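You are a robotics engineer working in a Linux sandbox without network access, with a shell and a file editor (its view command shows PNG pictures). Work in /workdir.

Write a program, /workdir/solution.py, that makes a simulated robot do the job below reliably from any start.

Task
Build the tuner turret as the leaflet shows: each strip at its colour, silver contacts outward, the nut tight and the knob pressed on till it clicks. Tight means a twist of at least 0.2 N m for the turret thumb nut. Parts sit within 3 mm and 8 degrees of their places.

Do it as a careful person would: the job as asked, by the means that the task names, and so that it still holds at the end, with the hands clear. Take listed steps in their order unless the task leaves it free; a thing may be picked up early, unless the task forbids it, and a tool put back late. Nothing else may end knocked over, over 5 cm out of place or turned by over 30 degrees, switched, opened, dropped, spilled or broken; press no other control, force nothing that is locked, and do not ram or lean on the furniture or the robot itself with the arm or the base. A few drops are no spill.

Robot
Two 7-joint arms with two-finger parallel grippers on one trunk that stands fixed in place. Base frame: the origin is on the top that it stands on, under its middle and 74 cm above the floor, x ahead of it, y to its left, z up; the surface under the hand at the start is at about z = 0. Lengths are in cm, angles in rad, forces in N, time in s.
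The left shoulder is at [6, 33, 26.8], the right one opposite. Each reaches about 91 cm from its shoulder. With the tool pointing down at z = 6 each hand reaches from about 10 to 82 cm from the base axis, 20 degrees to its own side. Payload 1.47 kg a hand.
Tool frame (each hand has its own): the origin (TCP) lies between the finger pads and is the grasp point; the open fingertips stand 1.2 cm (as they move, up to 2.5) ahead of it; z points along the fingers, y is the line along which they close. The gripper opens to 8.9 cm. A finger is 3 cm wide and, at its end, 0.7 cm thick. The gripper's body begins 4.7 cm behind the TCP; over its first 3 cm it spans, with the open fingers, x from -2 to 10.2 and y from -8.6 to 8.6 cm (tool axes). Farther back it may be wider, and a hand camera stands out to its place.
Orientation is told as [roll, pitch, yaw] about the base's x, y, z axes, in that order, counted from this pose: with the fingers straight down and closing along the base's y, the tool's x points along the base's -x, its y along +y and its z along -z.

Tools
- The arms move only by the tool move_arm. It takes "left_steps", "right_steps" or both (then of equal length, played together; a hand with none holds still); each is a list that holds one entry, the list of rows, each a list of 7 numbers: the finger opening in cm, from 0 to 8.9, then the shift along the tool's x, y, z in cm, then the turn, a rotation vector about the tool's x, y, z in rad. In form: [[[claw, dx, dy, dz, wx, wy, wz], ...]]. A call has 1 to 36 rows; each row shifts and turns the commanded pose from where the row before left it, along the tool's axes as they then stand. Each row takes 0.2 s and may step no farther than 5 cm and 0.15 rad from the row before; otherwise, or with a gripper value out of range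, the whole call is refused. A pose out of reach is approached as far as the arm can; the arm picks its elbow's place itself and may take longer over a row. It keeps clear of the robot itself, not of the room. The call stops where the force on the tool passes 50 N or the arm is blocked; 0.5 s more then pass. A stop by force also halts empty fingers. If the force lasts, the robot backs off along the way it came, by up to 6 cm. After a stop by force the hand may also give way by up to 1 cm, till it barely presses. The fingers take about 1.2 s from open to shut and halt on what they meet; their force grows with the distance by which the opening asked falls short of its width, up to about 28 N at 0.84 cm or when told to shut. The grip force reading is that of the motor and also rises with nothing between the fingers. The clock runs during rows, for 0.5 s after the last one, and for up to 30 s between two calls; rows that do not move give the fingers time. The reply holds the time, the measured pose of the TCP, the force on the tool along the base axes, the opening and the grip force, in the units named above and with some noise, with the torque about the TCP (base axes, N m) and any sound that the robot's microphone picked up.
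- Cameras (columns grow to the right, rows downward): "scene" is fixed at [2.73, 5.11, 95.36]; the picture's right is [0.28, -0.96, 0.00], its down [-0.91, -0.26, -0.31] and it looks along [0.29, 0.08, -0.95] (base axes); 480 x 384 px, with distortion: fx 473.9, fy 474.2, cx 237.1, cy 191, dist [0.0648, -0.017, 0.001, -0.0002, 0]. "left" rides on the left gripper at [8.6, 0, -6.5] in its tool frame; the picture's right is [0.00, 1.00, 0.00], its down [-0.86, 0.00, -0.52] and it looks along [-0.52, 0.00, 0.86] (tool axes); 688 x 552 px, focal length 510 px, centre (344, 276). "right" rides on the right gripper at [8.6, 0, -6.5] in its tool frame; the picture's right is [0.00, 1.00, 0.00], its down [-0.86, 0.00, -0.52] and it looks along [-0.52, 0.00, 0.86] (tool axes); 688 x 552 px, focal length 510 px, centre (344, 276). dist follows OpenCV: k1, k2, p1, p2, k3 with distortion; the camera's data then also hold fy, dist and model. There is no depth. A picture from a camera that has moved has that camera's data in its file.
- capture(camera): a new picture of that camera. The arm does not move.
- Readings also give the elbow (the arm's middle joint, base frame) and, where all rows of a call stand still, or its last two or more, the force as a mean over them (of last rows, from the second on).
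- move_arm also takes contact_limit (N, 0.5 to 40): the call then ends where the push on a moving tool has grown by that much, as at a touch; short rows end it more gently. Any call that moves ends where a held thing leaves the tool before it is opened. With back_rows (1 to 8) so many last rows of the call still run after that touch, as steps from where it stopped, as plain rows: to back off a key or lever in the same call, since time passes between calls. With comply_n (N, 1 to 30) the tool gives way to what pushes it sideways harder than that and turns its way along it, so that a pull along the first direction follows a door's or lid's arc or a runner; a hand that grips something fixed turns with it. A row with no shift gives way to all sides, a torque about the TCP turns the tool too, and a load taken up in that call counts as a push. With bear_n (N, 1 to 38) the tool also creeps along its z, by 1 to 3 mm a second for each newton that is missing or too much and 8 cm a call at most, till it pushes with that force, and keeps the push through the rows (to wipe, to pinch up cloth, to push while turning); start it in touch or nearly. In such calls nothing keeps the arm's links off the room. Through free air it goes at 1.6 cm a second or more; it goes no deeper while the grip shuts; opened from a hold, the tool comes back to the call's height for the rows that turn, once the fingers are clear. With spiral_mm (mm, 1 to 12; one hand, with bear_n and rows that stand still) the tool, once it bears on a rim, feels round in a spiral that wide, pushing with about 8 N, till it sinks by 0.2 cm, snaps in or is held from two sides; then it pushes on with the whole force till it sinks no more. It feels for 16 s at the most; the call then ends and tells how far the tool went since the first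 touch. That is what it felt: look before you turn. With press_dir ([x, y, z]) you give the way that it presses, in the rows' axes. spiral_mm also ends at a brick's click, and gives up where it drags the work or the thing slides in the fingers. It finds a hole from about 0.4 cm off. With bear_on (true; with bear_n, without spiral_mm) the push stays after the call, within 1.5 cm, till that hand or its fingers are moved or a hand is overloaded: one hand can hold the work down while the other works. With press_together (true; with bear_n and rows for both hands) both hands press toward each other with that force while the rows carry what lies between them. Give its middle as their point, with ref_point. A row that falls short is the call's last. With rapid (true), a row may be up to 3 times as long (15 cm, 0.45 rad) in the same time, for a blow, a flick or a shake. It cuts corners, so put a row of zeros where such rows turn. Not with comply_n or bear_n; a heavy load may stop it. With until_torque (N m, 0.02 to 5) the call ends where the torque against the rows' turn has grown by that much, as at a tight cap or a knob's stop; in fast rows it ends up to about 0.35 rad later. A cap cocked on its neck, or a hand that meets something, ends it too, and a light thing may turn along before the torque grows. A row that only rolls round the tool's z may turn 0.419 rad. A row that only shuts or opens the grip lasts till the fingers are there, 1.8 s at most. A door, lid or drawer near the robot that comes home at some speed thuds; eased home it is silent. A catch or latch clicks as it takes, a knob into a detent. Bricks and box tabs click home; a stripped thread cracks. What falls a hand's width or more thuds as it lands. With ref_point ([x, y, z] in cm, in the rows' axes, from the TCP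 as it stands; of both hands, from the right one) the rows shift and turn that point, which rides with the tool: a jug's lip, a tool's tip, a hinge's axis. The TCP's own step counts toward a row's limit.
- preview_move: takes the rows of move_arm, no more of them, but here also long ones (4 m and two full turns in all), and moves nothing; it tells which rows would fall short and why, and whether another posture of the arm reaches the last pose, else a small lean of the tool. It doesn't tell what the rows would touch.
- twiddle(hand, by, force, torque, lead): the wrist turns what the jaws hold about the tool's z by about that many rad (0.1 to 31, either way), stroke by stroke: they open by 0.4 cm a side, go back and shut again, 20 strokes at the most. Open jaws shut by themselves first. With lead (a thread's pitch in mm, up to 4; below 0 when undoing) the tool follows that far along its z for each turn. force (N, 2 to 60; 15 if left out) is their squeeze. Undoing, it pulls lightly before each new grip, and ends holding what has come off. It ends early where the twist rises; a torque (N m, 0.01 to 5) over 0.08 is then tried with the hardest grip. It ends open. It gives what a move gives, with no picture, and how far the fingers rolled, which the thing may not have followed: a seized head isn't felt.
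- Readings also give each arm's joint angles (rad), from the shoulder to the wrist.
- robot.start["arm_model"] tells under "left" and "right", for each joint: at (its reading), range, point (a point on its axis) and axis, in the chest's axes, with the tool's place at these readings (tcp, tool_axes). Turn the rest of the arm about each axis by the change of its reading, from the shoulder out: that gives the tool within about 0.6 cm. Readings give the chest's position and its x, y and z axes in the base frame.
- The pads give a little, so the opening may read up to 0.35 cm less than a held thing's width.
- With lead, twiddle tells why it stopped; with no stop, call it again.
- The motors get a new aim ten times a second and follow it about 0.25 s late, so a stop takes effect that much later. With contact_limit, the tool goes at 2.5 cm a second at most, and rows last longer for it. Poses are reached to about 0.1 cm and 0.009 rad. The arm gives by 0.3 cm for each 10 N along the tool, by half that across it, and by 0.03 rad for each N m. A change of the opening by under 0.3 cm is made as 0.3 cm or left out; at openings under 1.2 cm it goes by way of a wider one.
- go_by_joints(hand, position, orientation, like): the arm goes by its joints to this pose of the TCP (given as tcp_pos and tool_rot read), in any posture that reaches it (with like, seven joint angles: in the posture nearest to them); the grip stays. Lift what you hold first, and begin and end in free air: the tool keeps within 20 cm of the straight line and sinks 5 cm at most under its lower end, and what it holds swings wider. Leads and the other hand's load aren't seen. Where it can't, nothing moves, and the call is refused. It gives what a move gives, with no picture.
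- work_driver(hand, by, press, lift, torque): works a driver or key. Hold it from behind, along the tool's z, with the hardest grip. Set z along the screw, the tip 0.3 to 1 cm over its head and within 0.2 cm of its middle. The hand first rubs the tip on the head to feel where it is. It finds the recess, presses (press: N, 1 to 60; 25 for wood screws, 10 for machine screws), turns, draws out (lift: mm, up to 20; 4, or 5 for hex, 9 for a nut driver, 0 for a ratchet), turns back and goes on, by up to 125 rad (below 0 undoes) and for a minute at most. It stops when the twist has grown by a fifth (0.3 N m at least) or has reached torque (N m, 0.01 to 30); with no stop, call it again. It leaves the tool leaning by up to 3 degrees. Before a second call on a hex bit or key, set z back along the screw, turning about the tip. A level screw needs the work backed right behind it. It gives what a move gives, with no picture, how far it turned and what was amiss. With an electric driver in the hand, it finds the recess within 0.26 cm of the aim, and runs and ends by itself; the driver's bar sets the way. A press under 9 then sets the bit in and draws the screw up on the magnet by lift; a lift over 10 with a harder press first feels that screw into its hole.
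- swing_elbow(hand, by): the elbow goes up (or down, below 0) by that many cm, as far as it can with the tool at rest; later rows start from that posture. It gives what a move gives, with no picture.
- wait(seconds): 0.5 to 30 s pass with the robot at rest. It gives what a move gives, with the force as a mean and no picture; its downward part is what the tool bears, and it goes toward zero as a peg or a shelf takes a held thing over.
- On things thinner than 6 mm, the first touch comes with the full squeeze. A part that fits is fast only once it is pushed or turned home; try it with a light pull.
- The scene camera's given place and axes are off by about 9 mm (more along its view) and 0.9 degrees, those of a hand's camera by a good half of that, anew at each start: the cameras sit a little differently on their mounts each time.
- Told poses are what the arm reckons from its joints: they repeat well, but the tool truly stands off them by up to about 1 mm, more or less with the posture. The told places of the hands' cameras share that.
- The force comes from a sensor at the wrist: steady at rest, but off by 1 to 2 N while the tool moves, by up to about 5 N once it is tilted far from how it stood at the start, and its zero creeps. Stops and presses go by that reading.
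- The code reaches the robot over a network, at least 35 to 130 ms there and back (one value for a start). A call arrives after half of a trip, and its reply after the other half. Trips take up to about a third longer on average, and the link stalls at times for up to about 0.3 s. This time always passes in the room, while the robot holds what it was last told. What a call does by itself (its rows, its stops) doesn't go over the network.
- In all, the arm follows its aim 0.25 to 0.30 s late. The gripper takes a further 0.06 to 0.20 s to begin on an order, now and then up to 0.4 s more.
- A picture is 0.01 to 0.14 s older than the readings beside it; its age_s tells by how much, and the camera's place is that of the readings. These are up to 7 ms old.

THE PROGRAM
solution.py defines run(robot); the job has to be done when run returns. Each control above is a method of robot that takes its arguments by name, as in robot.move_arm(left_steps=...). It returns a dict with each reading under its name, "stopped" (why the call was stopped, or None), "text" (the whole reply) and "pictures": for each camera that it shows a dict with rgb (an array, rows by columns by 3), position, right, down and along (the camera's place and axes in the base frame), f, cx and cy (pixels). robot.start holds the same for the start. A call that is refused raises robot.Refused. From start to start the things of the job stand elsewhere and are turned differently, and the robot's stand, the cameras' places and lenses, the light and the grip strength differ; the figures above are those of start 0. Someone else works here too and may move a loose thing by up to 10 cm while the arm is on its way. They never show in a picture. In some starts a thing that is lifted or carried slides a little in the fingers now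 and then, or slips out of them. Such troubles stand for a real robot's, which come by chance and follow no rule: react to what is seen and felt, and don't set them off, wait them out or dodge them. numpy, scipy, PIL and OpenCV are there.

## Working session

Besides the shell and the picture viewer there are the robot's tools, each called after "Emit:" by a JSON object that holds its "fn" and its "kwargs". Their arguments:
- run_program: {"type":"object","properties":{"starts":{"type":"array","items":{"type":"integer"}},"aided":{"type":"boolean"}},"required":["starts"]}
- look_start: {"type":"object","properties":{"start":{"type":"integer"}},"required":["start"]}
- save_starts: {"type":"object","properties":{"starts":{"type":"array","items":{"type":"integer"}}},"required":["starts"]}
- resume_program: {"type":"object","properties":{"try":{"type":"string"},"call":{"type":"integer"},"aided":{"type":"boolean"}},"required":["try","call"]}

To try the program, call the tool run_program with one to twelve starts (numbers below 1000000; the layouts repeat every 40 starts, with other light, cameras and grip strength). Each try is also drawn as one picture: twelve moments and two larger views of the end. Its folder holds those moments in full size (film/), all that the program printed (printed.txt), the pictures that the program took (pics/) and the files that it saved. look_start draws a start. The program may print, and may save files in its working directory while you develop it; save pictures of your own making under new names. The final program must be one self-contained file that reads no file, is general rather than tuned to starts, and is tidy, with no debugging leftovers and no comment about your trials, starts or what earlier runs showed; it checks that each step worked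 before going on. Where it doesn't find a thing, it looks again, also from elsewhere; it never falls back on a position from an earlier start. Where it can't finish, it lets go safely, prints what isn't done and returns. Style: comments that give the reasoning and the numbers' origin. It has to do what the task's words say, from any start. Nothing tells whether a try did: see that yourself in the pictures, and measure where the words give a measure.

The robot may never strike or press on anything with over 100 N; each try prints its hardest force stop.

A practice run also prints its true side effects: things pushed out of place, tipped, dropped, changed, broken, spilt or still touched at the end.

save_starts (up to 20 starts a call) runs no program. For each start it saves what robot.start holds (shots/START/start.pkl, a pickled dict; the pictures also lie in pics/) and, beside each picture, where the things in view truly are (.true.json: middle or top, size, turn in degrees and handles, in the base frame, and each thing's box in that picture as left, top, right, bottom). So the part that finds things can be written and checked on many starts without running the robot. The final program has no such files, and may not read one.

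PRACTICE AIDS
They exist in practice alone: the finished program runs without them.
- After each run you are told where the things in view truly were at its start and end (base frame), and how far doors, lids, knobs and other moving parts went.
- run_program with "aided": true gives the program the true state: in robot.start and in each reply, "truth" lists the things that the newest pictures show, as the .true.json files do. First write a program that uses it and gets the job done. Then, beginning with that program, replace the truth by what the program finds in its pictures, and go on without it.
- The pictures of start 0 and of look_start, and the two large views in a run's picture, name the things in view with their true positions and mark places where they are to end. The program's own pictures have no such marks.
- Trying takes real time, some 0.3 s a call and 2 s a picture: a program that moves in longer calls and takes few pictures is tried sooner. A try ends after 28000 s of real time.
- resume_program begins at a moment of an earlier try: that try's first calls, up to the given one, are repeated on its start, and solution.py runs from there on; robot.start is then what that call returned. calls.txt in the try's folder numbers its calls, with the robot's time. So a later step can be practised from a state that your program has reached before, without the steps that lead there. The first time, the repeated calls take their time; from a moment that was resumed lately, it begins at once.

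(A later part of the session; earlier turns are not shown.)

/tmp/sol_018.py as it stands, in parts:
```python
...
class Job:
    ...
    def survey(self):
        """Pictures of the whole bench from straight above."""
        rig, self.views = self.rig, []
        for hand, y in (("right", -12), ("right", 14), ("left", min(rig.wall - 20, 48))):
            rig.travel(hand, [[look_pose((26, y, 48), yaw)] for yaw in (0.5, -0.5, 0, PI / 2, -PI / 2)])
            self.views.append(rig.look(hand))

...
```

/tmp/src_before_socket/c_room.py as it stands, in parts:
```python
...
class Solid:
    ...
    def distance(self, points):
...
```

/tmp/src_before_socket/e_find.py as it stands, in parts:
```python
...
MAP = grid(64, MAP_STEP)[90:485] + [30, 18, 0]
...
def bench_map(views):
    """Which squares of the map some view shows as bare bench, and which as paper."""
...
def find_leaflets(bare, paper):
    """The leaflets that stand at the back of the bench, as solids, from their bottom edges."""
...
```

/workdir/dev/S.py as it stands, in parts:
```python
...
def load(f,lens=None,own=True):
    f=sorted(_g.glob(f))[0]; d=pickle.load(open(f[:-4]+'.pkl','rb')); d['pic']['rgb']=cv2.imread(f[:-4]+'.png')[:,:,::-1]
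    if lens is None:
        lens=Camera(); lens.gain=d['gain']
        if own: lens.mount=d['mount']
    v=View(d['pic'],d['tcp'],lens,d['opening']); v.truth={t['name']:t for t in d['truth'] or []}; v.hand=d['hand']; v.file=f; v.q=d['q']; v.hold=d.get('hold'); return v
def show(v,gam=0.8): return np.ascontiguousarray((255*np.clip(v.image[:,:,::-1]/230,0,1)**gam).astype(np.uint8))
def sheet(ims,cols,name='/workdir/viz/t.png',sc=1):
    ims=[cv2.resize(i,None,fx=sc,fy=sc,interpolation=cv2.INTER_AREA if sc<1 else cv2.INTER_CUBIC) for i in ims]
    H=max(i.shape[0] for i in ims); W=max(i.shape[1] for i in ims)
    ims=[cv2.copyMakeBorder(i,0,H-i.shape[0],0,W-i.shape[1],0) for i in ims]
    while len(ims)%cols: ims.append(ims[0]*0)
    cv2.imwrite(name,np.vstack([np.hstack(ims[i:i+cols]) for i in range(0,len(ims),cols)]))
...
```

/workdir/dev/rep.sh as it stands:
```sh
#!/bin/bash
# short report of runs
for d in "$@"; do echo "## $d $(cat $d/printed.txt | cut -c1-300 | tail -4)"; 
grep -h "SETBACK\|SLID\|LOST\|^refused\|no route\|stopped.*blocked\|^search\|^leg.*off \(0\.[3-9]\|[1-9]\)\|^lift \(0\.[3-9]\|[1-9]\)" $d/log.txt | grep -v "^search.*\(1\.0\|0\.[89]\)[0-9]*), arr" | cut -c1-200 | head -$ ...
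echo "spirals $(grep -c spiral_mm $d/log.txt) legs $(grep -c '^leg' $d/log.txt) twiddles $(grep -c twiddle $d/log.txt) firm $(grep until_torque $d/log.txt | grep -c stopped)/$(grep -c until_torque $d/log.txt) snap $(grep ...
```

Emit:
{"fn": "run_program", "kwargs": {"starts": [100,101,102,103,104,105,106,107,108,109,110,111], "aided": true}}

```text
start 100: the program ran to its end; ended at 1070 s after 637 calls; force stops 0; side effects: none; picture: runs/038_start100/film.png
truly, at the start (base frame, cm): red channel strip middle [23.9, 17.8, 3.9], turned -102.0 degrees; orange channel strip middle [21.5, 30.6, 3.9], turned -102.0 degrees; yellow channel strip middle [25.5, 25.6, 3.9], turned -102.0 degrees; green channel strip middle [29.6, 20.7, 3.9], turned -102.0 degrees; blue channel strip middle [19.0, 18.8, 3.9], turned -102.0 degrees; purple channel strip middle [31.2, 28.6, 3.9], turned -102.0 degrees; grey channel strip middle [20.6, 26.6, 3.9], turned -102.0 degrees; white channel strip middle [24.7, 21.7, 3.9], turned -102.0 degrees; brown channel strip middle [28.8, 16.8, 3.9], turned -102.0 degrees; black channel strip middle [26.3, 29.6, 3.9], turned -102.0 degrees; pink channel strip middle [30.4, 24.6, 3.9], turned -102.0 degrees; teal channel strip middle [19.8, 22.7, 3.9], turned -102.0 degrees; retaining plate middle [29.6, -17.4, 0.7], turned -5.0 degrees; detent star middle [34.8, 2.4, 0.6], turned 98.0 degrees; nylon collar middle [11.0, -3.3, 0.5], turned 100.0 degrees; turret thumb nut middle [20.6, -8.3, 0.7], turned -135.0 degrees
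truly, at the end (base frame, cm): red channel strip middle [18.7, 3.0, 6.2], turned -87.0 degrees; orange channel strip middle [19.2, 4.6, 6.2], turned -123.0 degrees; yellow channel strip middle [20.3, 5.8, 6.2], turned -150.0 degrees; green channel strip middle [22.0, 6.3, 6.2], turned -179.0 degrees; blue channel strip middle [23.6, 5.9, 6.2], turned 150.0 degrees; purple channel strip middle [24.9, 4.6, 6.2], turned 120.0 degrees; grey channel strip middle [25.3, 3.0, 6.2], turned 90.0 degrees; white channel strip middle [24.9, 1.3, 6.2], turned 60.0 degrees; brown channel strip middle [23.7, 0.2, 6.2], turned 30.0 degrees; black channel strip middle [22.0, -0.3, 6.2], turned -1.0 degrees; pink channel strip middle [20.4, 0.1, 6.2], turned -30.0 degrees; teal channel strip middle [19.1, 1.3, 6.2], turned -63.0 degrees; retaining plate middle [22.1, 3.0, 10.4], turned 23.0 degrees; detent star middle [22.0, 3.0, 11.6], turned 89.0 degrees; nylon collar middle [22.0, 2.9, 12.7], turned 68.0 degrees; turret thumb nut middle [22.0, 3.0, 13.9], turned -150.0 degrees

start 101: the program ran to its end; ended at 981 s after 590 calls; force stops 0; side effects: none; picture: runs/038_start101/film.png
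truly, at the start (base frame, cm): red channel strip middle [23.9, 14.3, 3.9], turned -96.0 degrees; orange channel strip middle [20.3, 26.8, 3.9], turned -96.0 degrees; yellow channel strip middle [24.8, 22.2, 3.9], turned -96.0 degrees; green channel strip middle [29.3, 17.7, 3.9], turned -96.0 degrees; blue channel strip middle [18.9, 14.8, 3.9], turned -96.0 degrees; purple channel strip middle [30.2, 25.6, 3.9], turned -96.0 degrees; grey channel strip middle [19.8, 22.8, 3.9], turned -96.0 degrees; white channel strip middle [24.3, 18.2, 3.9], turned -96.0 degrees; brown channel strip middle [28.9, 13.7, 3.9], turned -96.0 degrees; black channel strip middle [25.2, 26.2, 3.9], turned -96.0 degrees; pink channel strip middle [29.8, 21.7, 3.9], turned -96.0 degrees; teal channel strip middle [19.4, 18.8, 3.9], turned -96.0 degrees; retaining plate middle [37.4, -11.2, 0.7], turned 21.0 degrees; detent star middle [32.9, -18.8, 0.6], turned 175.0 degrees; nylon collar middle [17.7, -7.5, 0.5], turned 144.0 degrees; turret thumb nut middle [9.7, -7.6, 0.7], turned 137.0 degrees
truly, at the end (base frame, cm): red channel strip middle [18.7, 3.0, 6.2], turned -89.0 degrees; orange channel strip middle [19.2, 4.6, 6.2], turned -121.0 degrees; yellow channel strip middle [20.4, 5.9, 6.2], turned -148.0 degrees; green channel strip middle [22.0, 6.3, 6.2], turned -180.0 degrees; blue channel strip middle [23.6, 5.9, 6.2], turned 150.0 degrees; purple channel strip middle [24.9, 4.6, 6.2], turned 120.0 degrees; grey channel strip middle [25.3, 3.0, 6.2], turned 90.0 degrees; white channel strip middle [24.8, 1.4, 6.2], turned 63.0 degrees; brown channel strip middle [23.6, 0.1, 6.2], turned 30.0 degrees; black channel strip middle [22.0, -0.3, 6.2], turned -1.0 degrees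; pink channel strip middle [20.4, 0.2, 6.2], turned -30.0 degrees; teal channel strip middle [19.1, 1.3, 6.2], turned -59.0 degrees; retaining plate middle [22.0, 3.0, 10.4], turned 50.0 degrees; detent star middle [22.0, 3.0, 11.6], turned -151.0 degrees; nylon collar middle [22.0, 3.0, 12.7], turned 141.0 degrees; channel knob middle [22.0, 3.0, 15.8], turned -126.0 degrees

start 102: the program ran to its end; ended at 1104 s after 619 calls; force stops 0; side effects: none; picture: runs/038_start102/film.png
truly, at the start (base frame, cm): red channel strip middle [27.5, 18.0, 3.9], turned -79.0 degrees; orange channel strip middle [20.3, 28.8, 3.9], turned -79.0 degrees; yellow channel strip middle [26.0, 25.8, 3.9], turned -79.0 degrees; green channel strip middle [31.7, 22.8, 3.9], turned -79.0 degrees; blue channel strip middle [22.6, 17.0, 3.9], turned -79.0 degrees; purple channel strip middle [30.2, 30.7, 3.9], turned -79.0 degrees; grey channel strip middle [21.1, 24.9, 3.9], turned -79.0 degrees; white channel strip middle [26.7, 21.9, 3.9], turned -79.0 degrees; brown channel strip middle [32.4, 18.9, 3.9], turned -79.0 degrees; black channel strip middle [25.2, 29.7, 3.9], turned -79.0 degrees; pink channel strip middle [30.9, 26.8, 3.9], turned -79.0 degrees; teal channel strip middle [21.8, 21.0, 3.9], turned -79.0 degrees; retaining plate middle [25.1, -11.0, 0.7], turned 81.0 degrees; detent star middle [34.6, -11.9, 0.6], turned 97.0 degrees; nylon collar middle [37.9, -18.9, 0.5], turned -72.0 degrees; turret thumb nut middle [9.4, 2.8, 0.7], turned -23.0 degrees
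truly, at the end (base frame, cm): red channel strip middle [18.7, 3.0, 6.2], turned -90.0 degrees; orange channel strip middle [19.2, 4.6, 6.2], turned -120.0 degrees; yellow channel strip middle [20.3, 5.8, 6.2], turned -149.0 degrees; green channel strip middle [22.0, 6.3, 6.2], turned -179.0 degrees; blue channel strip middle [23.6, 5.8, 6.2], turned 150.0 degrees; purple channel strip middle [24.9, 4.6, 6.2], turned 120.0 degrees; grey channel strip middle [25.3, 3.0, 6.2], turned 90.0 degrees; white channel strip middle [24.9, 1.3, 6.2], turned 59.0 degrees; brown channel strip middle [23.7, 0.2, 6.2], turned 30.0 degrees; black channel strip middle [22.0, -0.3, 6.2], turned 0.0 degrees; pink channel strip middle [20.4, 0.2, 6.2], turned -30.0 degrees; teal channel strip middle [19.1, 1.3, 6.2], turned -60.0 degrees; retaining plate middle [22.0, 3.0, 10.4], turned 111.0 degrees; detent star middle [22.0, 3.0, 11.6], turned 119.0 degrees; nylon collar middle [22.0, 3.0, 12.7], turned -41.0 degrees; channel knob middle [22.0, 3.0, 15.8], turned 151.0 degrees

start 103: the program ran to its end; ended at 1015 s after 599 calls; force stops 0; side effects: none; picture: runs/038_start103/film.png
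truly, at the start (base frame, cm): red channel strip middle [23.2, 19.2, 3.9], turned -88.0 degrees; orange channel strip middle [17.9, 31.0, 3.9], turned -88.0 degrees; yellow channel strip middle [23.0, 27.2, 3.9], turned -88.0 degrees; green channel strip middle [28.1, 23.3, 3.9], turned -88.0 degrees; blue channel strip middle [18.3, 19.0, 3.9], turned -88.0 degrees; purple channel strip middle [27.8, 31.3, 3.9], turned -88.0 degrees; grey channel strip middle [18.0, 27.0, 3.9], turned -88.0 degrees; white channel strip middle [23.1, 23.2, 3.9], turned -88.0 degrees; brown channel strip middle [28.2, 19.3, 3.9], turned -88.0 degrees; black channel strip middle [22.9, 31.2, 3.9], turned -88.0 degrees; pink channel strip middle [28.0, 27.3, 3.9], turned -88.0 degrees; teal channel strip middle [18.1, 23.0, 3.9], turned -88.0 degrees; retaining plate middle [34.6, -7.0, 0.7], turned 159.0 degrees; detent star middle [44.9, 9.2, 0.6], turned 14.0 degrees; nylon collar middle [18.1, -8.0, 0.5], turned -4.0 degrees; turret thumb nut middle [4.4, 7.3, 0.7], turned 165.0 degrees
truly, at the end (base frame, cm): red channel strip middle [23.7, 8.0, 6.2], turned -87.0 degrees; orange channel strip middle [24.2, 9.6, 6.2], turned -120.0 degrees; yellow channel strip middle [25.3, 10.8, 6.2], turned -150.0 degrees; green channel strip middle [27.0, 11.3, 6.2], turned -180.0 degrees; blue channel strip middle [28.6, 10.8, 6.2], turned 152.0 degrees; purple channel strip middle [29.9, 9.6, 6.2], turned 120.0 degrees; grey channel strip middle [30.3, 8.0, 6.2], turned 90.0 degrees; white channel strip middle [29.8, 6.4, 6.2], turned 60.0 degrees; brown channel strip middle [28.6, 5.1, 6.2], turned 29.0 degrees; black channel strip middle [27.0, 4.7, 6.2], turned 1.0 degrees;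 pink channel strip middle [25.4, 5.2, 6.2], turned -30.0 degrees; teal channel strip middle [24.2, 6.3, 6.2], turned -60.0 degrees; retaining plate middle [27.0, 8.0, 10.4], turned -171.0 degrees; detent star middle [27.1, 8.0, 11.6], turned -2.0 degrees; nylon collar middle [27.0, 8.1, 12.7], turned -6.0 degrees; channel knob middle [27.0, 8.0, 15.8], turned 88.0 degrees

start 104: the program ran to its end; ended at 1035 s after 610 calls; force stops 0; side effects: none; picture: runs/038_start104/film.png
truly, at the start (base frame, cm): red channel strip middle [28.3, 23.4, 3.9], turned -112.0 degrees; orange channel strip middle [28.1, 36.4, 3.9], turned -112.0 degrees; yellow channel strip middle [31.3, 30.8, 3.9], turned -112.0 degrees; green channel strip middle [34.4, 25.2, 3.9], turned -112.0 degrees; blue channel strip middle [23.6, 25.2, 3.9], turned -112.0 degrees; purple channel strip middle [37.4, 32.6, 3.9], turned -112.0 degrees; grey channel strip middle [26.6, 32.6, 3.9], turned -112.0 degrees; white channel strip middle [29.8, 27.1, 3.9], turned -112.0 degrees; brown channel strip middle [32.9, 21.5, 3.9], turned -112.0 degrees; black channel strip middle [32.7, 34.5, 3.9], turned -112.0 degrees; pink channel strip middle [35.9, 28.9, 3.9], turned -112.0 degrees; teal channel strip middle [25.1, 28.9, 3.9], turned -112.0 degrees; retaining plate middle [37.6, 0.0, 0.7], turned 32.0 degrees; detent star middle [6.9, -8.8, 0.6], turned -75.0 degrees; nylon collar middle [14.7, -15.5, 0.5], turned 98.0 degrees; turret thumb nut middle [22.4, -5.5, 0.7], turned -84.0 degrees
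truly, at the end (base frame, cm): red channel strip middle [18.7, 8.0, 6.2], turned -88.0 degrees; orange channel strip middle [19.1, 9.6, 6.2], turned -117.0 degrees; yellow channel strip middle [20.4, 10.8, 6.2], turned -150.0 degrees; green channel strip middle [22.0, 11.3, 6.2], turned 179.0 degrees; blue channel strip middle [23.6, 10.9, 6.2], turned 150.0 degrees; purple channel strip middle [24.9, 9.6, 6.2], turned 121.0 degrees; grey channel strip middle [25.3, 8.0, 6.2], turned 89.0 degrees; white channel strip middle [24.9, 6.4, 6.2], turned 56.0 degrees; brown channel strip middle [23.6, 5.2, 6.2], turned 29.0 degrees; black channel strip middle [22.0, 4.7, 6.2], turned 0.0 degrees; pink channel strip middle [20.4, 5.2, 6.2], turned -29.0 degrees; teal channel strip middle [19.1, 6.4, 6.2], turned -63.0 degrees; retaining plate middle [22.0, 8.0, 10.4], turned 62.0 degrees; detent star middle [22.0, 7.9, 11.6], turned -122.0 degrees; nylon collar middle [22.0, 8.0, 12.7], turned 125.0 degrees; turret thumb nut middle [22.0, 8.0, 13.9], turned -70.0 degrees

start 105: the program ran to its end; ended at 869 s after 552 calls; force stops 0; side effects: none; picture: runs/038_start105/film.png
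truly, at the start (base frame, cm): red channel strip middle [27.6, 30.4, 3.9], turned -58.0 degrees; orange channel strip middle [17.1, 38.0, 3.9], turned -58.0 degrees; yellow channel strip middle [23.4, 37.3, 3.9], turned -58.0 degrees; green channel strip middle [29.8, 36.5, 3.9], turned -58.0 degrees; blue channel strip middle [23.4, 27.8, 3.9], turned -58.0 degrees; purple channel strip middle [25.6, 43.3, 3.9], turned -58.0 degrees; grey channel strip middle [19.2, 34.6, 3.9], turned -58.0 degrees; white channel strip middle [25.5, 33.8, 3.9], turned -58.0 degrees; brown channel strip middle [31.9, 33.1, 3.9], turned -58.0 degrees; black channel strip middle [21.3, 40.7, 3.9], turned -58.0 degrees; pink channel strip middle [27.7, 39.9, 3.9], turned -58.0 degrees; teal channel strip middle [21.3, 31.2, 3.9], turned -58.0 degrees; retaining plate middle [41.1, 15.4, 0.7], turned 157.0 degrees; detent star middle [11.7, -5.1, 0.6], turned -88.0 degrees; nylon collar middle [27.3, -15.6, 0.5], turned 11.0 degrees; turret thumb nut middle [14.2, 12.7, 0.7], turned 91.0 degrees
truly, at the end (base frame, cm): red channel strip middle [23.7, 13.0, 6.2], turned -87.0 degrees; orange channel strip middle [24.1, 14.6, 6.2], turned -120.0 degrees; yellow channel strip middle [25.3, 15.8, 6.2], turned -150.0 degrees; green channel strip middle [27.0, 16.3, 6.2], turned -180.0 degrees; blue channel strip middle [28.6, 15.8, 6.2], turned 150.0 degrees; purple channel strip middle [29.9, 14.6, 6.2], turned 120.0 degrees; grey channel strip middle [30.3, 13.0, 6.2], turned 90.0 degrees; white channel strip middle [29.8, 11.3, 6.2], turned 60.0 degrees; brown channel strip middle [28.6, 10.1, 6.2], turned 29.0 degrees; black channel strip middle [27.0, 9.7, 6.2], turned 1.0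 degrees; pink channel strip middle [25.3, 10.1, 6.2], turned -30.0 degrees; teal channel strip middle [24.1, 11.3, 6.2], turned -60.0 degrees; retaining plate middle [41.1, 15.4, 0.7], turned 157.0 degrees; detent star middle [11.7, -5.1, 0.6], turned -88.0 degrees; nylon collar middle [27.3, -15.6, 0.5], turned 11.0 degrees; turret thumb nut middle [14.2, 12.7, 0.7], turned 91.0 degrees
Stopped: no arm reaches the retaining plate. Not done: retaining plate, detent star, nylon collar, thumb nut, knob

start 106: the program ran to its end; ended at 1061 s after 625 calls; force stops 0; side effects: none; picture: runs/038_start106/film.png
truly, at the start (base frame, cm): red channel strip middle [25.4, 20.6, 3.9], turned -94.0 degrees; orange channel strip middle [21.2, 32.9, 3.9], turned -94.0 degrees; yellow channel strip middle [25.9, 28.6, 3.9], turned -94.0 degrees; green channel strip middle [30.6, 24.3, 3.9], turned -94.0 degrees; blue channel strip middle [20.4, 21.0, 3.9], turned -94.0 degrees; purple channel strip middle [31.1, 32.3, 3.9], turned -94.0 degrees; grey channel strip middle [20.9, 28.9, 3.9], turned -94.0 degrees; white channel strip middle [25.6, 24.6, 3.9], turned -94.0 degrees; brown channel strip middle [30.4, 20.3, 3.9], turned -94.0 degrees; black channel strip middle [26.2, 32.6, 3.9], turned -94.0 degrees; pink channel strip middle [30.9, 28.3, 3.9], turned -94.0 degrees; teal channel strip middle [20.6, 25.0, 3.9], turned -94.0 degrees; retaining plate middle [35.2, -11.1, 0.7], turned -97.0 degrees; detent star middle [25.1, -16.8, 0.6], turned 53.0 degrees; nylon collar middle [41.6, 13.9, 0.5], turned 147.0 degrees; turret thumb nut middle [15.5, 7.2, 0.7], turned -114.0 degrees
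truly, at the end (base frame, cm): red channel strip middle [23.7, 8.0, 6.2], turned -90.0 degrees; orange channel strip middle [24.1, 9.6, 6.2], turned -119.0 degrees; yellow channel strip middle [25.3, 10.8, 6.2], turned -151.0 degrees; green channel strip middle [27.0, 11.3, 6.2], turned 180.0 degrees; blue channel strip middle [28.7, 10.8, 6.2], turned 150.0 degrees; purple channel strip middle [29.9, 9.6, 6.2], turned 117.0 degrees; grey channel strip middle [30.3, 8.0, 6.2], turned 90.0 degrees; white channel strip middle [29.8, 6.3, 6.2], turned 62.0 degrees; brown channel strip middle [28.6, 5.1, 6.2], turned 30.0 degrees; black channel strip middle [27.0, 4.7, 6.2], turned -1.0 degrees; pink channel strip middle [25.3, 5.1, 6.2], turned -29.0 degrees; teal channel strip middle [24.2, 6.4, 6.2], turned -60.0 degrees; retaining plate middle [27.0, 8.0, 10.4], turned -68.0 degrees; detent star middle [27.0, 8.0, 11.6], turned 29.0 degrees; turret thumb nut middle [27.0, 8.0, 13.9], turned -159.0 degrees; channel knob middle [27.0, 8.0, 15.8], turned -5.0 degrees

start 107: the program ran to its end; ended at 1000 s after 609 calls; force stops 0; side effects: none; picture: runs/038_start107/film.png
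truly, at the start (base frame, cm): red channel strip middle [19.9, 22.5, 3.9], turned -112.0 degrees; yellow channel strip middle [22.9, 29.9, 3.9], turned -112.0 degrees; green channel strip middle [26.0, 24.3, 3.9], turned -112.0 degrees; blue channel strip middle [15.3, 24.4, 3.9], turned -112.0 degrees; purple channel strip middle [29.1, 31.7, 3.9], turned -112.0 degrees; white channel strip middle [21.4, 26.2, 3.9], turned -112.0 degrees; brown channel strip middle [24.5, 20.6, 3.9], turned -112.0 degrees; black channel strip middle [24.4, 33.6, 3.9], turned -112.0 degrees; pink channel strip middle [27.5, 28.0, 3.9], turned -112.0 degrees; teal channel strip middle [16.8, 28.1, 3.9], turned -112.0 degrees; retaining plate middle [26.5, -5.1, 0.7], turned -78.0 degrees; detent star middle [17.9, -9.7, 0.6], turned 179.0 degrees; nylon collar middle [33.9, -7.9, 0.5], turned -58.0 degrees; turret thumb nut middle [9.8, 9.7, 0.7], turned 127.0 degrees; channel knob middle [9.9, -12.1, 1.0], turned 159.0 degrees; turret leaflet middle [52.9, 6.1, 13.3], turned -99.0 degrees
truly, at the end (base frame, cm): red channel strip middle [18.8, 8.0, 6.2], turned -90.0 degrees; orange channel strip middle [19.2, 9.6, 6.2], turned -120.0 degrees; yellow channel strip middle [20.3, 10.8, 6.2], turned -149.0 degrees; green channel strip middle [22.0, 11.3, 6.2], turned 180.0 degrees; blue channel strip middle [23.6, 10.8, 6.2], turned 150.0 degrees; purple channel strip middle [24.9, 9.6, 6.2], turned 123.0 degrees; grey channel strip middle [25.3, 8.0, 6.2], turned 90.0 degrees; white channel strip middle [24.8, 6.3, 6.2], turned 60.0 degrees; brown channel strip middle [23.6, 5.1, 6.2], turned 30.0 degrees; black channel strip middle [22.0, 4.7, 6.2], turned -1.0 degrees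; pink channel strip middle [20.4, 5.1, 6.2], turned -31.0 degrees; teal channel strip middle [19.2, 6.3, 6.2], turned -62.0 degrees; retaining plate middle [22.0, 8.0, 10.4], turned -48.0 degrees; detent star middle [22.0, 8.0, 11.6], turned -150.0 degrees; nylon collar middle [22.0, 8.0, 12.7], turned -37.0 degrees; turret thumb nut middle [22.0, 8.0, 13.9], turned 114.0 degrees

start 108: the program ran to its end; ended at 1007 s after 590 calls; force stops 0; side effects: none; picture: runs/038_start108/film.png
truly, at the start (base frame, cm): red channel strip middle [34.5, 21.9, 3.9], turned -88.0 degrees; orange channel strip middle [29.2, 33.7, 3.9], turned -88.0 degrees; yellow channel strip middle [34.3, 29.9, 3.9], turned -88.0 degrees; green channel strip middle [39.4, 26.0, 3.9], turned -88.0 degrees; blue channel strip middle [29.5, 21.7, 3.9], turned -88.0 degrees; purple channel strip middle [39.2, 34.0, 3.9], turned -88.0 degrees; grey channel strip middle [29.3, 29.7, 3.9], turned -88.0 degrees; white channel strip middle [34.4, 25.9, 3.9], turned -88.0 degrees; brown channel strip middle [39.5, 22.0, 3.9], turned -88.0 degrees; black channel strip middle [34.2, 33.9, 3.9], turned -88.0 degrees; pink channel strip middle [39.3, 30.0, 3.9], turned -88.0 degrees; teal channel strip middle [29.4, 25.7, 3.9], turned -88.0 degrees; retaining plate middle [27.8, -7.0, 0.7], turned -79.0 degrees; detent star middle [38.1, -21.2, 0.6], turned -170.0 degrees; nylon collar middle [17.0, 12.8, 0.5], turned 156.0 degrees; turret thumb nut middle [11.9, 4.6, 0.7], turned 139.0 degrees
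truly, at the end (base frame, cm): red channel strip middle [23.7, 8.0, 6.2], turned -90.0 degrees; orange channel strip middle [24.2, 9.6, 6.2], turned -122.0 degrees; yellow channel strip middle [25.4, 10.9, 6.2], turned -150.0 degrees; green channel strip middle [27.0, 11.3, 6.2], turned 180.0 degrees; blue channel strip middle [28.7, 10.8, 6.2], turned 150.0 degrees; purple channel strip middle [29.9, 9.6, 6.2], turned 121.0 degrees; grey channel strip middle [30.3, 8.0, 6.2], turned 90.0 degrees; white channel strip middle [29.9, 6.4, 6.2], turned 60.0 degrees; brown channel strip middle [28.7, 5.2, 6.2], turned 30.0 degrees; black channel strip middle [27.0, 4.7, 6.2], turned 0.0 degrees; pink channel strip middle [25.4, 5.1, 6.2], turned -30.0 degrees; teal channel strip middle [24.2, 6.3, 6.2], turned -60.0 degrees; retaining plate middle [27.0, 8.0, 10.4], turned -68.0 degrees; detent star middle [27.0, 8.0, 11.6], turned -120.0 degrees; nylon collar middle [27.0, 7.9, 12.7], turned 126.0 degrees; turret thumb nut middle [27.0, 8.0, 13.9], turned 154.0 degrees

start 109: the program ran to its end; ended at 1390 s after 973 calls; force stops 0; side effects: none; picture: runs/038_start109/film.png
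truly, at the start (base frame, cm): red channel strip middle [26.4, 28.2, 3.9], turned -91.0 degrees; green channel strip middle [31.5, 32.1, 3.9], turned -91.0 degrees; blue channel strip middle [21.4, 28.3, 3.9], turned -91.0 degrees; purple channel strip middle [31.7, 40.1, 3.9], turned -91.0 degrees; white channel strip middle [26.5, 32.2, 3.9], turned -91.0 degrees; brown channel strip middle [31.4, 28.1, 3.9], turned -91.0 degrees; pink channel strip middle [31.6, 36.1, 3.9], turned -91.0 degrees; teal channel strip middle [21.5, 32.3, 3.9], turned -91.0 degrees; retaining plate middle [37.5, 7.5, 0.7], turned 81.0 degrees; detent star middle [18.5, -8.1, 0.6], turned -39.0 degrees; turret thumb nut middle [4.5, 15.3, 0.7], turned -60.0 degrees; channel knob middle [9.4, 3.4, 1.0], turned -123.0 degrees; turret leaflet middle [54.3, 10.4, 13.3], turned -86.0 degrees; strip block middle [26.3, 34.2, 1.5], turned -91.0 degrees; turret drum middle [22.0, 13.0, 8.1], turned -90.0 degrees; ion trap middle [25.7, -21.5, 0.5], turned 0.0 degrees
truly, at the end (base frame, cm): red channel strip middle [18.7, 13.0, 6.2], turned -90.0 degrees; orange channel strip middle [19.2, 14.7, 6.2], turned -120.0 degrees; pink channel strip middle [20.4, 10.1, 6.2], turned -31.0 degrees; teal channel strip middle [19.1, 11.3, 6.2], turned -60.0 degrees; retaining plate middle [22.0, 12.9, 10.4], turned 129.0 degrees; detent star middle [18.5, -8.1, 0.6], turned -39.0 degrees; nylon collar middle [31.8, 20.8, 0.5], turned -144.0 degrees; turret thumb nut middle [4.5, 15.3, 0.7], turned -60.0 degrees; channel knob middle [9.4, 3.4, 1.0], turned -123.0 degrees
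Stopped: the retaining plate isn't where it was. Not done: retaining plate, detent star, nylon collar, thumb nut, knob

start 110: the program ran to its end; ended at 1313 s after 670 calls; force stops 0; side effects: none; picture: runs/038_start110/film.png
truly, at the start (base frame, cm): red channel strip middle [28.6, 24.6, 3.9], turned -119.0 degrees; orange channel strip middle [29.9, 37.6, 3.9], turned -119.0 degrees; yellow channel strip middle [32.4, 31.7, 3.9], turned -119.0 degrees; green channel strip middle [34.9, 25.8, 3.9], turned -119.0 degrees; blue channel strip middle [24.2, 27.0, 3.9], turned -119.0 degrees; purple channel strip middle [38.7, 32.8, 3.9], turned -119.0 degrees; grey channel strip middle [28.0, 34.1, 3.9], turned -119.0 degrees; white channel strip middle [30.5, 28.2, 3.9], turned -119.0 degrees; brown channel strip middle [33.0, 22.2, 3.9], turned -119.0 degrees; black channel strip middle [34.3, 35.2, 3.9], turned -119.0 degrees; pink channel strip middle [36.8, 29.3, 3.9], turned -119.0 degrees; teal channel strip middle [26.1, 30.5, 3.9], turned -119.0 degrees; retaining plate middle [41.2, 8.6, 0.7], turned -132.0 degrees; detent star middle [43.8, -8.3, 0.6], turned 121.0 degrees; nylon collar middle [43.6, 15.7, 0.5], turned -55.0 degrees; turret thumb nut middle [16.3, -6.6, 0.7], turned -180.0 degrees
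truly, at the end (base frame, cm): red channel strip middle [23.7, 8.0, 6.2], turned -88.0 degrees; orange channel strip middle [24.1, 9.6, 6.2], turned -120.0 degrees; yellow channel strip middle [25.3, 10.8, 6.2], turned -150.0 degrees; green channel strip middle [27.0, 11.3, 6.2], turned -178.0 degrees; blue channel strip middle [28.7, 10.8, 6.2], turned 150.0 degrees; purple channel strip middle [29.8, 9.6, 6.2], turned 120.0 degrees; grey channel strip middle [30.3, 8.0, 6.2], turned 89.0 degrees; white channel strip middle [29.8, 6.4, 6.2], turned 60.0 degrees; brown channel strip middle [28.6, 5.1, 6.2], turned 29.0 degrees; black channel strip middle [27.0, 4.7, 6.2], turned 0.0 degrees; pink channel strip middle [25.3, 5.2, 6.2], turned -30.0 degrees; teal channel strip middle [24.2, 6.4, 6.2], turned -60.0 degrees; retaining plate middle [27.0, 8.0, 10.4], turned -133.0 degrees; detent star middle [27.0, 8.0, 11.7], turned 150.0 degrees; turret thumb nut middle [27.0, 7.9, 14.0], turned -42.0 degrees; channel knob middle [39.8, -19.1, 1.0], turned -22.0 degrees
Stopped: the thumb nut didn't get tight. Not done: thumb nut, knob

start 111: the program ran to its end; ended at 1033 s after 596 calls; force stops 0; side effects: none; picture: runs/038_start111/film.png
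truly, at the start (base frame, cm): red channel strip middle [23.8, 23.1, 3.9], turned -77.0 degrees; orange channel strip middle [16.2, 33.6, 3.9], turned -77.0 degrees; yellow channel strip middle [22.0, 30.9, 3.9], turned -77.0 degrees; green channel strip middle [27.8, 28.1, 3.9], turned -77.0 degrees; blue channel strip middle [18.9, 21.9, 3.9], turned -77.0 degrees; purple channel strip middle [25.9, 35.9, 3.9], turned -77.0 degrees; grey channel strip middle [17.1, 29.7, 3.9], turned -77.0 degrees; white channel strip middle [22.9, 27.0, 3.9], turned -77.0 degrees; brown channel strip middle [28.7, 24.2, 3.9], turned -77.0 degrees; black channel strip middle [21.0, 34.8, 3.9], turned -77.0 degrees; pink channel strip middle [26.8, 32.0, 3.9], turned -77.0 degrees; teal channel strip middle [18.0, 25.8, 3.9], turned -77.0 degrees; retaining plate middle [40.6, -6.2, 0.7], turned 108.0 degrees; detent star middle [20.3, -5.1, 0.6], turned 145.0 degrees; nylon collar middle [40.6, 2.6, 0.5], turned 132.0 degrees; turret thumb nut middle [10.0, 4.2, 0.7], turned -11.0 degrees
truly, at the end (base frame, cm): red channel strip middle [23.7, 8.1, 6.2], turned -90.0 degrees; orange channel strip middle [24.2, 9.7, 6.2], turned -120.0 degrees; yellow channel strip middle [25.4, 10.9, 6.2], turned -151.0 degrees; green channel strip middle [27.0, 11.3, 6.2], turned -179.0 degrees; blue channel strip middle [28.6, 10.9, 6.2], turned 153.0 degrees; purple channel strip middle [29.9, 9.7, 6.2], turned 120.0 degrees; grey channel strip middle [30.3, 8.0, 6.2], turned 90.0 degrees; white channel strip middle [29.9, 6.3, 6.2], turned 62.0 degrees; brown channel strip middle [28.6, 5.1, 6.2], turned 32.0 degrees; black channel strip middle [27.0, 4.7, 6.2], turned 0.0 degrees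; pink channel strip middle [25.4, 5.1, 6.2], turned -30.0 degrees; teal channel strip middle [24.2, 6.4, 6.2], turned -59.0 degrees; retaining plate middle [27.0, 8.0, 10.4], turned 142.0 degrees; detent star middle [27.0, 8.0, 11.6], turned 149.0 degrees; nylon collar middle [27.0, 8.0, 12.7], turned 167.0 degrees; turret thumb nut middle [27.0, 8.0, 13.9], turned -55.0 degrees
```

```bash
cd /workdir && N=12 dev/rep.sh runs/038* | cut -c1-170
```

```text
## runs/038_start100 
leg left off 0.33 [ 13.78 -14.91  93.23] 4.8
leg left off 0.3 [48.4  -8.17 53.82] 4.4
leg left off 0.59 [54.05 -0.02 60.08] 2.4
search thumb nut (np.float64(0.7759588360786438), array([20.67, -8.31,  0.  ]))
SETBACK the fingers missed the retaining plate 
LOST in move_arm 634.8 stopped in row 6 (right hand): the held thing left the tool; the commanded pose is now the measured one ['heard: thud']
SETBACK the detent star slipped out of the fingers [34.74  2.3  17.85]
spirals 2 legs 169 twiddles 16 firm 3/3 snap 1 thud 1
## runs/038_start101 
leg left off 0.32 [39.65 -2.42 64.08] 4.4
SLID blue strip 275.0 wait [-0.16  0.03  0.2 ] dtilt 0 [23.6, 5.8, 21.2] open 1.22
spirals 1 legs 165 twiddles 16 firm 3/3 snap 1 thud 0
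## runs/038_start102 
leg left off 0.35 [54.02  5.36 61.88] 1.9
leg left off 0.31 [34.96 -3.47 52.38] 4.5
SLID nylon collar 712.6 move_arm [-0.26 -0.08 -0.04] dtilt 0 [37.9, -19.0, 18.6] open 1.52
spirals 4 legs 187 twiddles 16 firm 3/3 snap 1 thud 0
## runs/038_start103 
leg left off 0.35 [57.12 19.25 83.5 ] -0.1
leg left off 0.36 [53.47  3.39 54.37] 2.4
leg left off 0.42 [42.92  9.67 59.6 ] 3.7
spirals 2 legs 171 twiddles 16 firm 3/3 snap 1 thud 0
## runs/038_start104 
search thumb nut (np.float64(0.6246813964882231), array([ 25.72, -25.63,   0.  ]))
SLID detent star 601.5 move_arm [-0.26 -0.08 -0.03] dtilt 0 [6.9, -8.8, 2.6] open 2.02
SETBACK the thumb nut isn't where it was 
search thumb nut (np.float64(0.7389915800962099), array([22.15, -5.62,  0.  ]))
spirals 1 legs 176 twiddles 16 firm 3/3 snap 1 thud 0
## runs/038_start105 Stopped: no arm reaches the retaining plate. Not done: retaining plate, detent star, nylon collar, thumb nut, knob
leg left off 0.34 [56.99 42.45 82.66] 1.4
leg left off 0.64 [53.77 40.56 90.59] 0.8
LOST in go_by_joints 267.9 stopped (left hand): the held thing left the tool; the commanded pose is now the measured one ['heard: thud']
SETBACK the green strip slipped out of the fingers [27.88 17.83 18.03]
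SLID green strip 362.2 move_arm [ 0.17 -0.03  2.97] dtilt 71 [32.4, 16.8, 3.6] open 1.26
SLID green strip 366.1 go_by_joints [ 0.14 -0.07  3.06] dtilt 89 [31.1, 11.2, 19.8] open 1.26
SLID green strip 368.0 go_by_joints [0.19 0.   3.03] dtilt 95 [30.5, 6.1, 19.5] open 1.26
leg left off 0.48 [50.71 -9.2  43.67] 4.5
SLID green strip 521.5 go_by_joints [0.06 0.01 0.36] dtilt -3 [25.6, 27.8, 20.9] open 1.18
SLID green strip 525.0 go_by_joints [-0.04 -0.03  0.34] dtilt 3 [27.0, 16.1, 21.1] open 1.18
spirals 0 legs 225 twiddles 0 firm 0/0 snap 0 thud 1
## runs/038_start106 
leg left off 0.49 [53.62 33.62 73.76] 3.0
leg left off 0.34 [50.09  0.25 47.93] 4.6
search detent star (np.float64(0.7256878614425659), array([ 24.91, -16.77,   0.  ]))
spirals 1 legs 187 twiddles 16 firm 3/3 snap 1 thud 0
## runs/038_start107 
leg left off 0.36 [54.79 21.52 65.18] 0.7
leg left off 0.36 [51.58  3.79 57.68] 4.2
SETBACK the fingers missed the detent star 
spirals 2 legs 165 twiddles 16 firm 3/3 snap 1 thud 0
## runs/038_start108 
leg left off 0.43 [55.53  9.43 63.08] 0.6
SLID retaining plate 583.9 move_arm [-0.35  0.03 -0.04] dtilt -2 [26.9, 8.0, 10.4] open 2.04
SETBACK the fingers missed the detent star 
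spirals 1 legs 149 twiddles 16 firm 3/3 snap 1 thud 0
## runs/038_start109 Stopped: the retaining plate isn't where it was. Not done: retaining plate, detent star, nylon collar, thumb nut, knob
search knob (np.float64(0.7989590764045715), array([9.49, 3.4 , 0.  ]))
LOST in go_by_joints 614.0 stopped (right hand): the held thing left the tool; the commanded pose is now the measured one []
SETBACK the retaining plate slipped out of the fingers [22.   13.03 18.04]
leg left off 0.72 [ 44.81 -19.98  65.28] 3.4
leg left off 0.8 [ 50.32 -20.77  61.89] -1.7
search retaining plate (np.float64(0.3781753182411194), array([18.01, 17.11,  0.  ]))
SETBACK the retaining plate isn't where it was 
search retaining plate (np.float64(0.395978400397475), array([21.33, 29.17,  0.  ]))
SETBACK the retaining plate isn't where it was 
search retaining plate (np.float64(0.3618212640285492), array([22.39, 40.73,  0.  ]))
SETBACK the retaining plate isn't where it was 
search retaining plate (np.float64(0.3318145275115967), array([31.27, 39.24,  0.  ]))
spirals 1 legs 458 twiddles 0 firm 0/0 snap 0 thud 0
## runs/038_start110 Stopped: the thumb nut didn't get tight. Not done: thumb nut, knob
leg left off 0.4 [42.27 31.07 95.23] 4.5
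leg left off 0.34 [50.78 21.16 86.95] 4.8
SLID grey strip 373.6 move_arm [-0.22  0.15 -0.1 ] dtilt 1 [27.9, 34.0, 6.0] open 1.2
LOST in go_by_joints 413.7 stopped (left hand): the held thing left the tool; the commanded pose is now the measured one ['heard: thud']
SETBACK the white strip slipped out of the fingers [32.34 15.27 17.58]
SLID white strip 491.1 move_arm [ 0.15  0.1  -0.19] dtilt 0 [28.2, 19.0, 2.7] open 1.2
LOST in move_arm 834.6 stopped in row 6 (right hand): the held thing left the tool; the commanded pose is now the measured one []
SETBACK the thumb nut slipped out of the fingers [16.24 -6.61 16.  ]
SLID thumb nut 863.2 move_arm [-0.41  0.03  0.08] dtilt 180 [9.5, -6.6, 2.7] open 2.6
SLID thumb nut 867.6 go_by_joints [-0.41  0.05  0.09] dtilt 174 [19.3, 1.0, 19.4] open 2.55
SLID thumb nut 869.3 go_by_joints [-0.35  0.04  0.09] dtilt 179 [27.0, 8.4, 18.6] open 2.55
leg right off 0.35 [27.03  8.   21.  ] 5.3
spirals 3 legs 191 twiddles 30 firm 0/2 snap 0 thud 1
## runs/038_start111 
leg left off 0.3 [51.38  1.49 51.15] 4.3
search detent star (np.float64(0.6573558449745178), array([20.45, -5.4 ,  0.  ]))
SLID retaining plate 604.9 move_arm [-0.28  0.05 -0.01] dtilt 0 [40.6, -6.3, 2.7] open 2.05
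SLID retaining plate 627.8 move_arm [-0.22  0.07 -0.05] dtilt -4 [27.0, 8.0, 10.4] open 2.05
leg right off 0.42 [26.97  7.87 21.  ] 4.9
spirals 2 legs 171 twiddles 16 firm 3/3 snap 1 thud 0
```

```bash
cd /workdir && sed -n '/===== plate/,$p' runs/038_start105/log.txt | grep -v "^leg" | cut -c1-200 | head -20; grep "^search\|^calibration" runs/038_start105/log.txt | cut -c1-200; echo ======; sed -n '/===== nut/,$p' runs/038_start110/log.txt | grep -v "^leg" | cut -c1-250 | head -50
```

```text
calibration [26.96, 12.994, 3.138, 0.556, -0.139, 0.203, -0.002, -0.0, -0.005] 0.8040491684743312
calibration [26.989, 12.928, 3.143, -0.523, -0.265, 1.06, 0.003, -0.001, -0.01] 0.7852760736196319
search retaining plate (np.float64(0.9993509650230408), array([41.07, 15.29,  0.  ]))
search detent star (np.float64(0.987941563129425), array([11.73, -5.03,  0.  ]))
search nylon collar (np.float64(0.9867235422134399), array([ 27.28, -15.55,   0.  ]))
search thumb nut (np.float64(0.9838715195655823), array([14.14, 12.82,  0.  ]))
search knob (np.float64(0.9877638816833496), array([19.5 , -3.86,  0.  ]))
======
```

```bash
cd /workdir && sed -n '/===== retaining plate/,$p' runs/038_start105/log.txt | grep -v "^leg" | cut -c1-200 | head -20; echo ======; sed -n '/===== thumb nut/,$p' runs/038_start110/log.txt | grep -v "^leg" | cut -c1-220 | head -44; ls runs | grep "start\(25\|65\)$"
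```

```text
===== retaining plate
  move_arm left t=850.4 p=[24.18, 11.27, 20.57] F=[0.2, -0.2, 0.5] o=8.88  
travel left 1.7 1.9 [-2.37  0.91  1.77  2.32  2.7  -0.77  1.66]
picture v065_left_plate
part retaining plate [41.02 15.4 ] 1.0 0.54
TRUTH retaining plate lying err [0.08 0.   0.  ] tilt 0 dyaw 7.0
  move_arm left t=861.3 p=[33.64, 14.96, 18.85] F=[0.4, -0.4, 0.7] o=8.88  
  move_arm left t=862.5 p=[33.62, 14.94, 22.14] F=[0.0, 0.1, 0.2] o=8.88  
======
===== thumb nut
  move_arm right t=820.0 p=[27.05, 8.01, 20.65] F=[0.1, 0.3, -0.9] o=4.39  
travel right 0.2 0.7 [ 0.97 -0.67  0.21  2.66  0.14  1.14 -0.5 ]
take thumb nut right (np.float64(4.71238898038469), 0.0) [16.23 -6.7   0.  ]
  move_arm right t=823.3 p=[16.3, -6.7, 20.95] F=[0.0, 0.3, -0.8] o=4.39  
picture v070_right_nut
part thumb nut [16.3  -6.66] 0.76 0.76
TRUTH turret thumb nut lying err [-0.    0.06  0.  ] tilt 0 dyaw -0.0
  move_arm right t=826.5 p=[16.29, -6.65, 9.01] F=[0.0, 0.2, -0.6] o=4.39  
picture v071_right_nut
part thumb nut [16.26 -6.65] 0.84 0.81
TRUTH turret thumb nut lying err [0.04 0.05 0.  ] tilt 0 dyaw -0.0
  move_arm right t=828.9 p=[16.27, -6.63, 5.45] F=[-0.1, 0.5, -1.1] o=4.39  
  move_arm right t=830.5 p=[16.22, -6.65, 2.93] F=[0.1, 0.2, -0.7] o=4.39 {'contact_limit': 6} 
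  move_arm right t=832.0 p=[16.22, -6.63, 2.93] F=[-0.2, 0.2, -0.6] o=2.6  
  move_arm right t=833.0 p=[16.21, -6.68, 4.96] F=[-0.1, 0.2, -1.3] o=2.6  
LOST in move_arm 834.6 stopped in row 6 (right hand): the held thing left the tool; the commanded pose is now the measured one []
SETBACK the thumb nut slipped out of the fingers [16.24 -6.61 16.  ]
  move_arm right t=836.1 p=[16.25, -6.6, 19.01] F=[-0.1, 0.1, -0.9] o=3.59  
  move_arm right t=837.0 p=[16.22, -6.64, 20.65] F=[0.0, -0.1, -1.0] o=3.59  
picture v072_right_nut
search thumb nut (np.float64(0.9990501403808594), array([ 9.28, -6.53,  0.  ]))
  move_arm right t=849.0 p=[16.22, -6.65, 20.61] F=[0.1, 0.0, -1.0] o=4.39  
travel right 1.1 1.4 [ 0.98 -0.66  0.2   2.64  0.29  1.24  1.03]
take thumb nut right (np.float64(3.141592653589793), -0.17) [ 9.28 -6.53  0.  ]
  move_arm right t=853.3 p=[12.33, -6.54, 21.22] F=[0.1, 0.4, -0.9] o=4.39  
picture v073_right_nut
part thumb nut [ 9.38 -6.64] 1.0 0.38
TRUTH turret thumb nut lying err [-0.18  0.04  0.  ] tilt 180 dyaw 2.0
  move_arm right t=856.2 p=[10.32, -6.72, 9.22] F=[-0.1, 0.1, -0.5] o=4.39  
picture v074_right_nut
part thumb nut [ 9.55 -6.59] 1.0 0.34
TRUTH turret thumb nut lying err [-0.35 -0.01  0.  ] tilt 180 dyaw 2.0
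  move_arm right t=858.6 p=[9.86, -6.56, 5.69] F=[0.4, 0.5, -0.6] o=4.39  
  move_arm right t=860.5 p=[9.52, -6.59, 3.22] F=[0.1, 0.4, -0.9] o=4.39 {'contact_limit': 6} 
  move_arm right t=861.9 p=[9.52, -6.6, 3.22] F=[0.1, 0.3, -0.7] o=2.6  
  move_arm right t=863.2 p=[9.84, -6.57, 5.23] F=[0.3, 0.3, -1.5] o=2.6  
SLID thumb nut 863.2 move_arm [-0.41  0.03  0.08] dtilt 180 [9.5, -6.6, 2.7] open 2.6
  move_arm right t=865.1 p=[12.57, -6.61, 21.3] F=[0.3, 0.5, -1.4] o=2.6  
travel right 0.0 0.8 [ 0.77 -0.12  0.29  2.25  0.15  0.86  2.54]
SLID thumb nut 867.6 go_by_joints [-0.41  0.05  0.09] dtilt 174 [19.3, 1.0, 19.4] open 2.55
SLID thumb nut 869.3 go_by_joints [-0.35  0.04  0.09] dtilt 179 [27.0, 8.4, 18.6] open 2.55
picture v075_right_nut
TRUTH turret thumb nut held err [-0.38  0.02  0.11] tilt 179 dyaw 6.7
029_start65
```

```bash
cd /workdir && cat > /tmp/a.py <<'E'
exec(open('/workdir/dev/S.py').read())
for d in ['runs/038_start105']+_g.glob('runs/*start25')+_g.glob('runs/*start65'):
    vs=[load(f) for f in sorted(_g.glob(d+'/v*survey.png'))]
    if not vs: continue
    L=find_leaflets(*bench_map(vs))
    print(d,len(vs),[(s.place,s.half,round(np.arctan2(s.axes[1,0],s.axes[0,0]),2)) for s in L])
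    if '105' in d:
        bare,paper=bench_map(vs); im=np.dstack([paper*255,bare*160,paper*255]).astype(np.uint8)
        for s in L: im[s.distance(MAP)<0,2]=128
        sheet([show(v) for v in vs]+[im[::-1,::-1]],2,sc=0.7)
        print({n:(t['centre'],t['yaw'],t['size']) for v in vs for n,t in v.truth.items() if 'leaf' in n})
E
python /tmp/a.py
```

```text
runs/038_start105 3 []
{}
runs/029_start65 3 [(array([ 66.48, -11.47,   0.  ]), array([15., 43.]), np.float64(0.1))]
```

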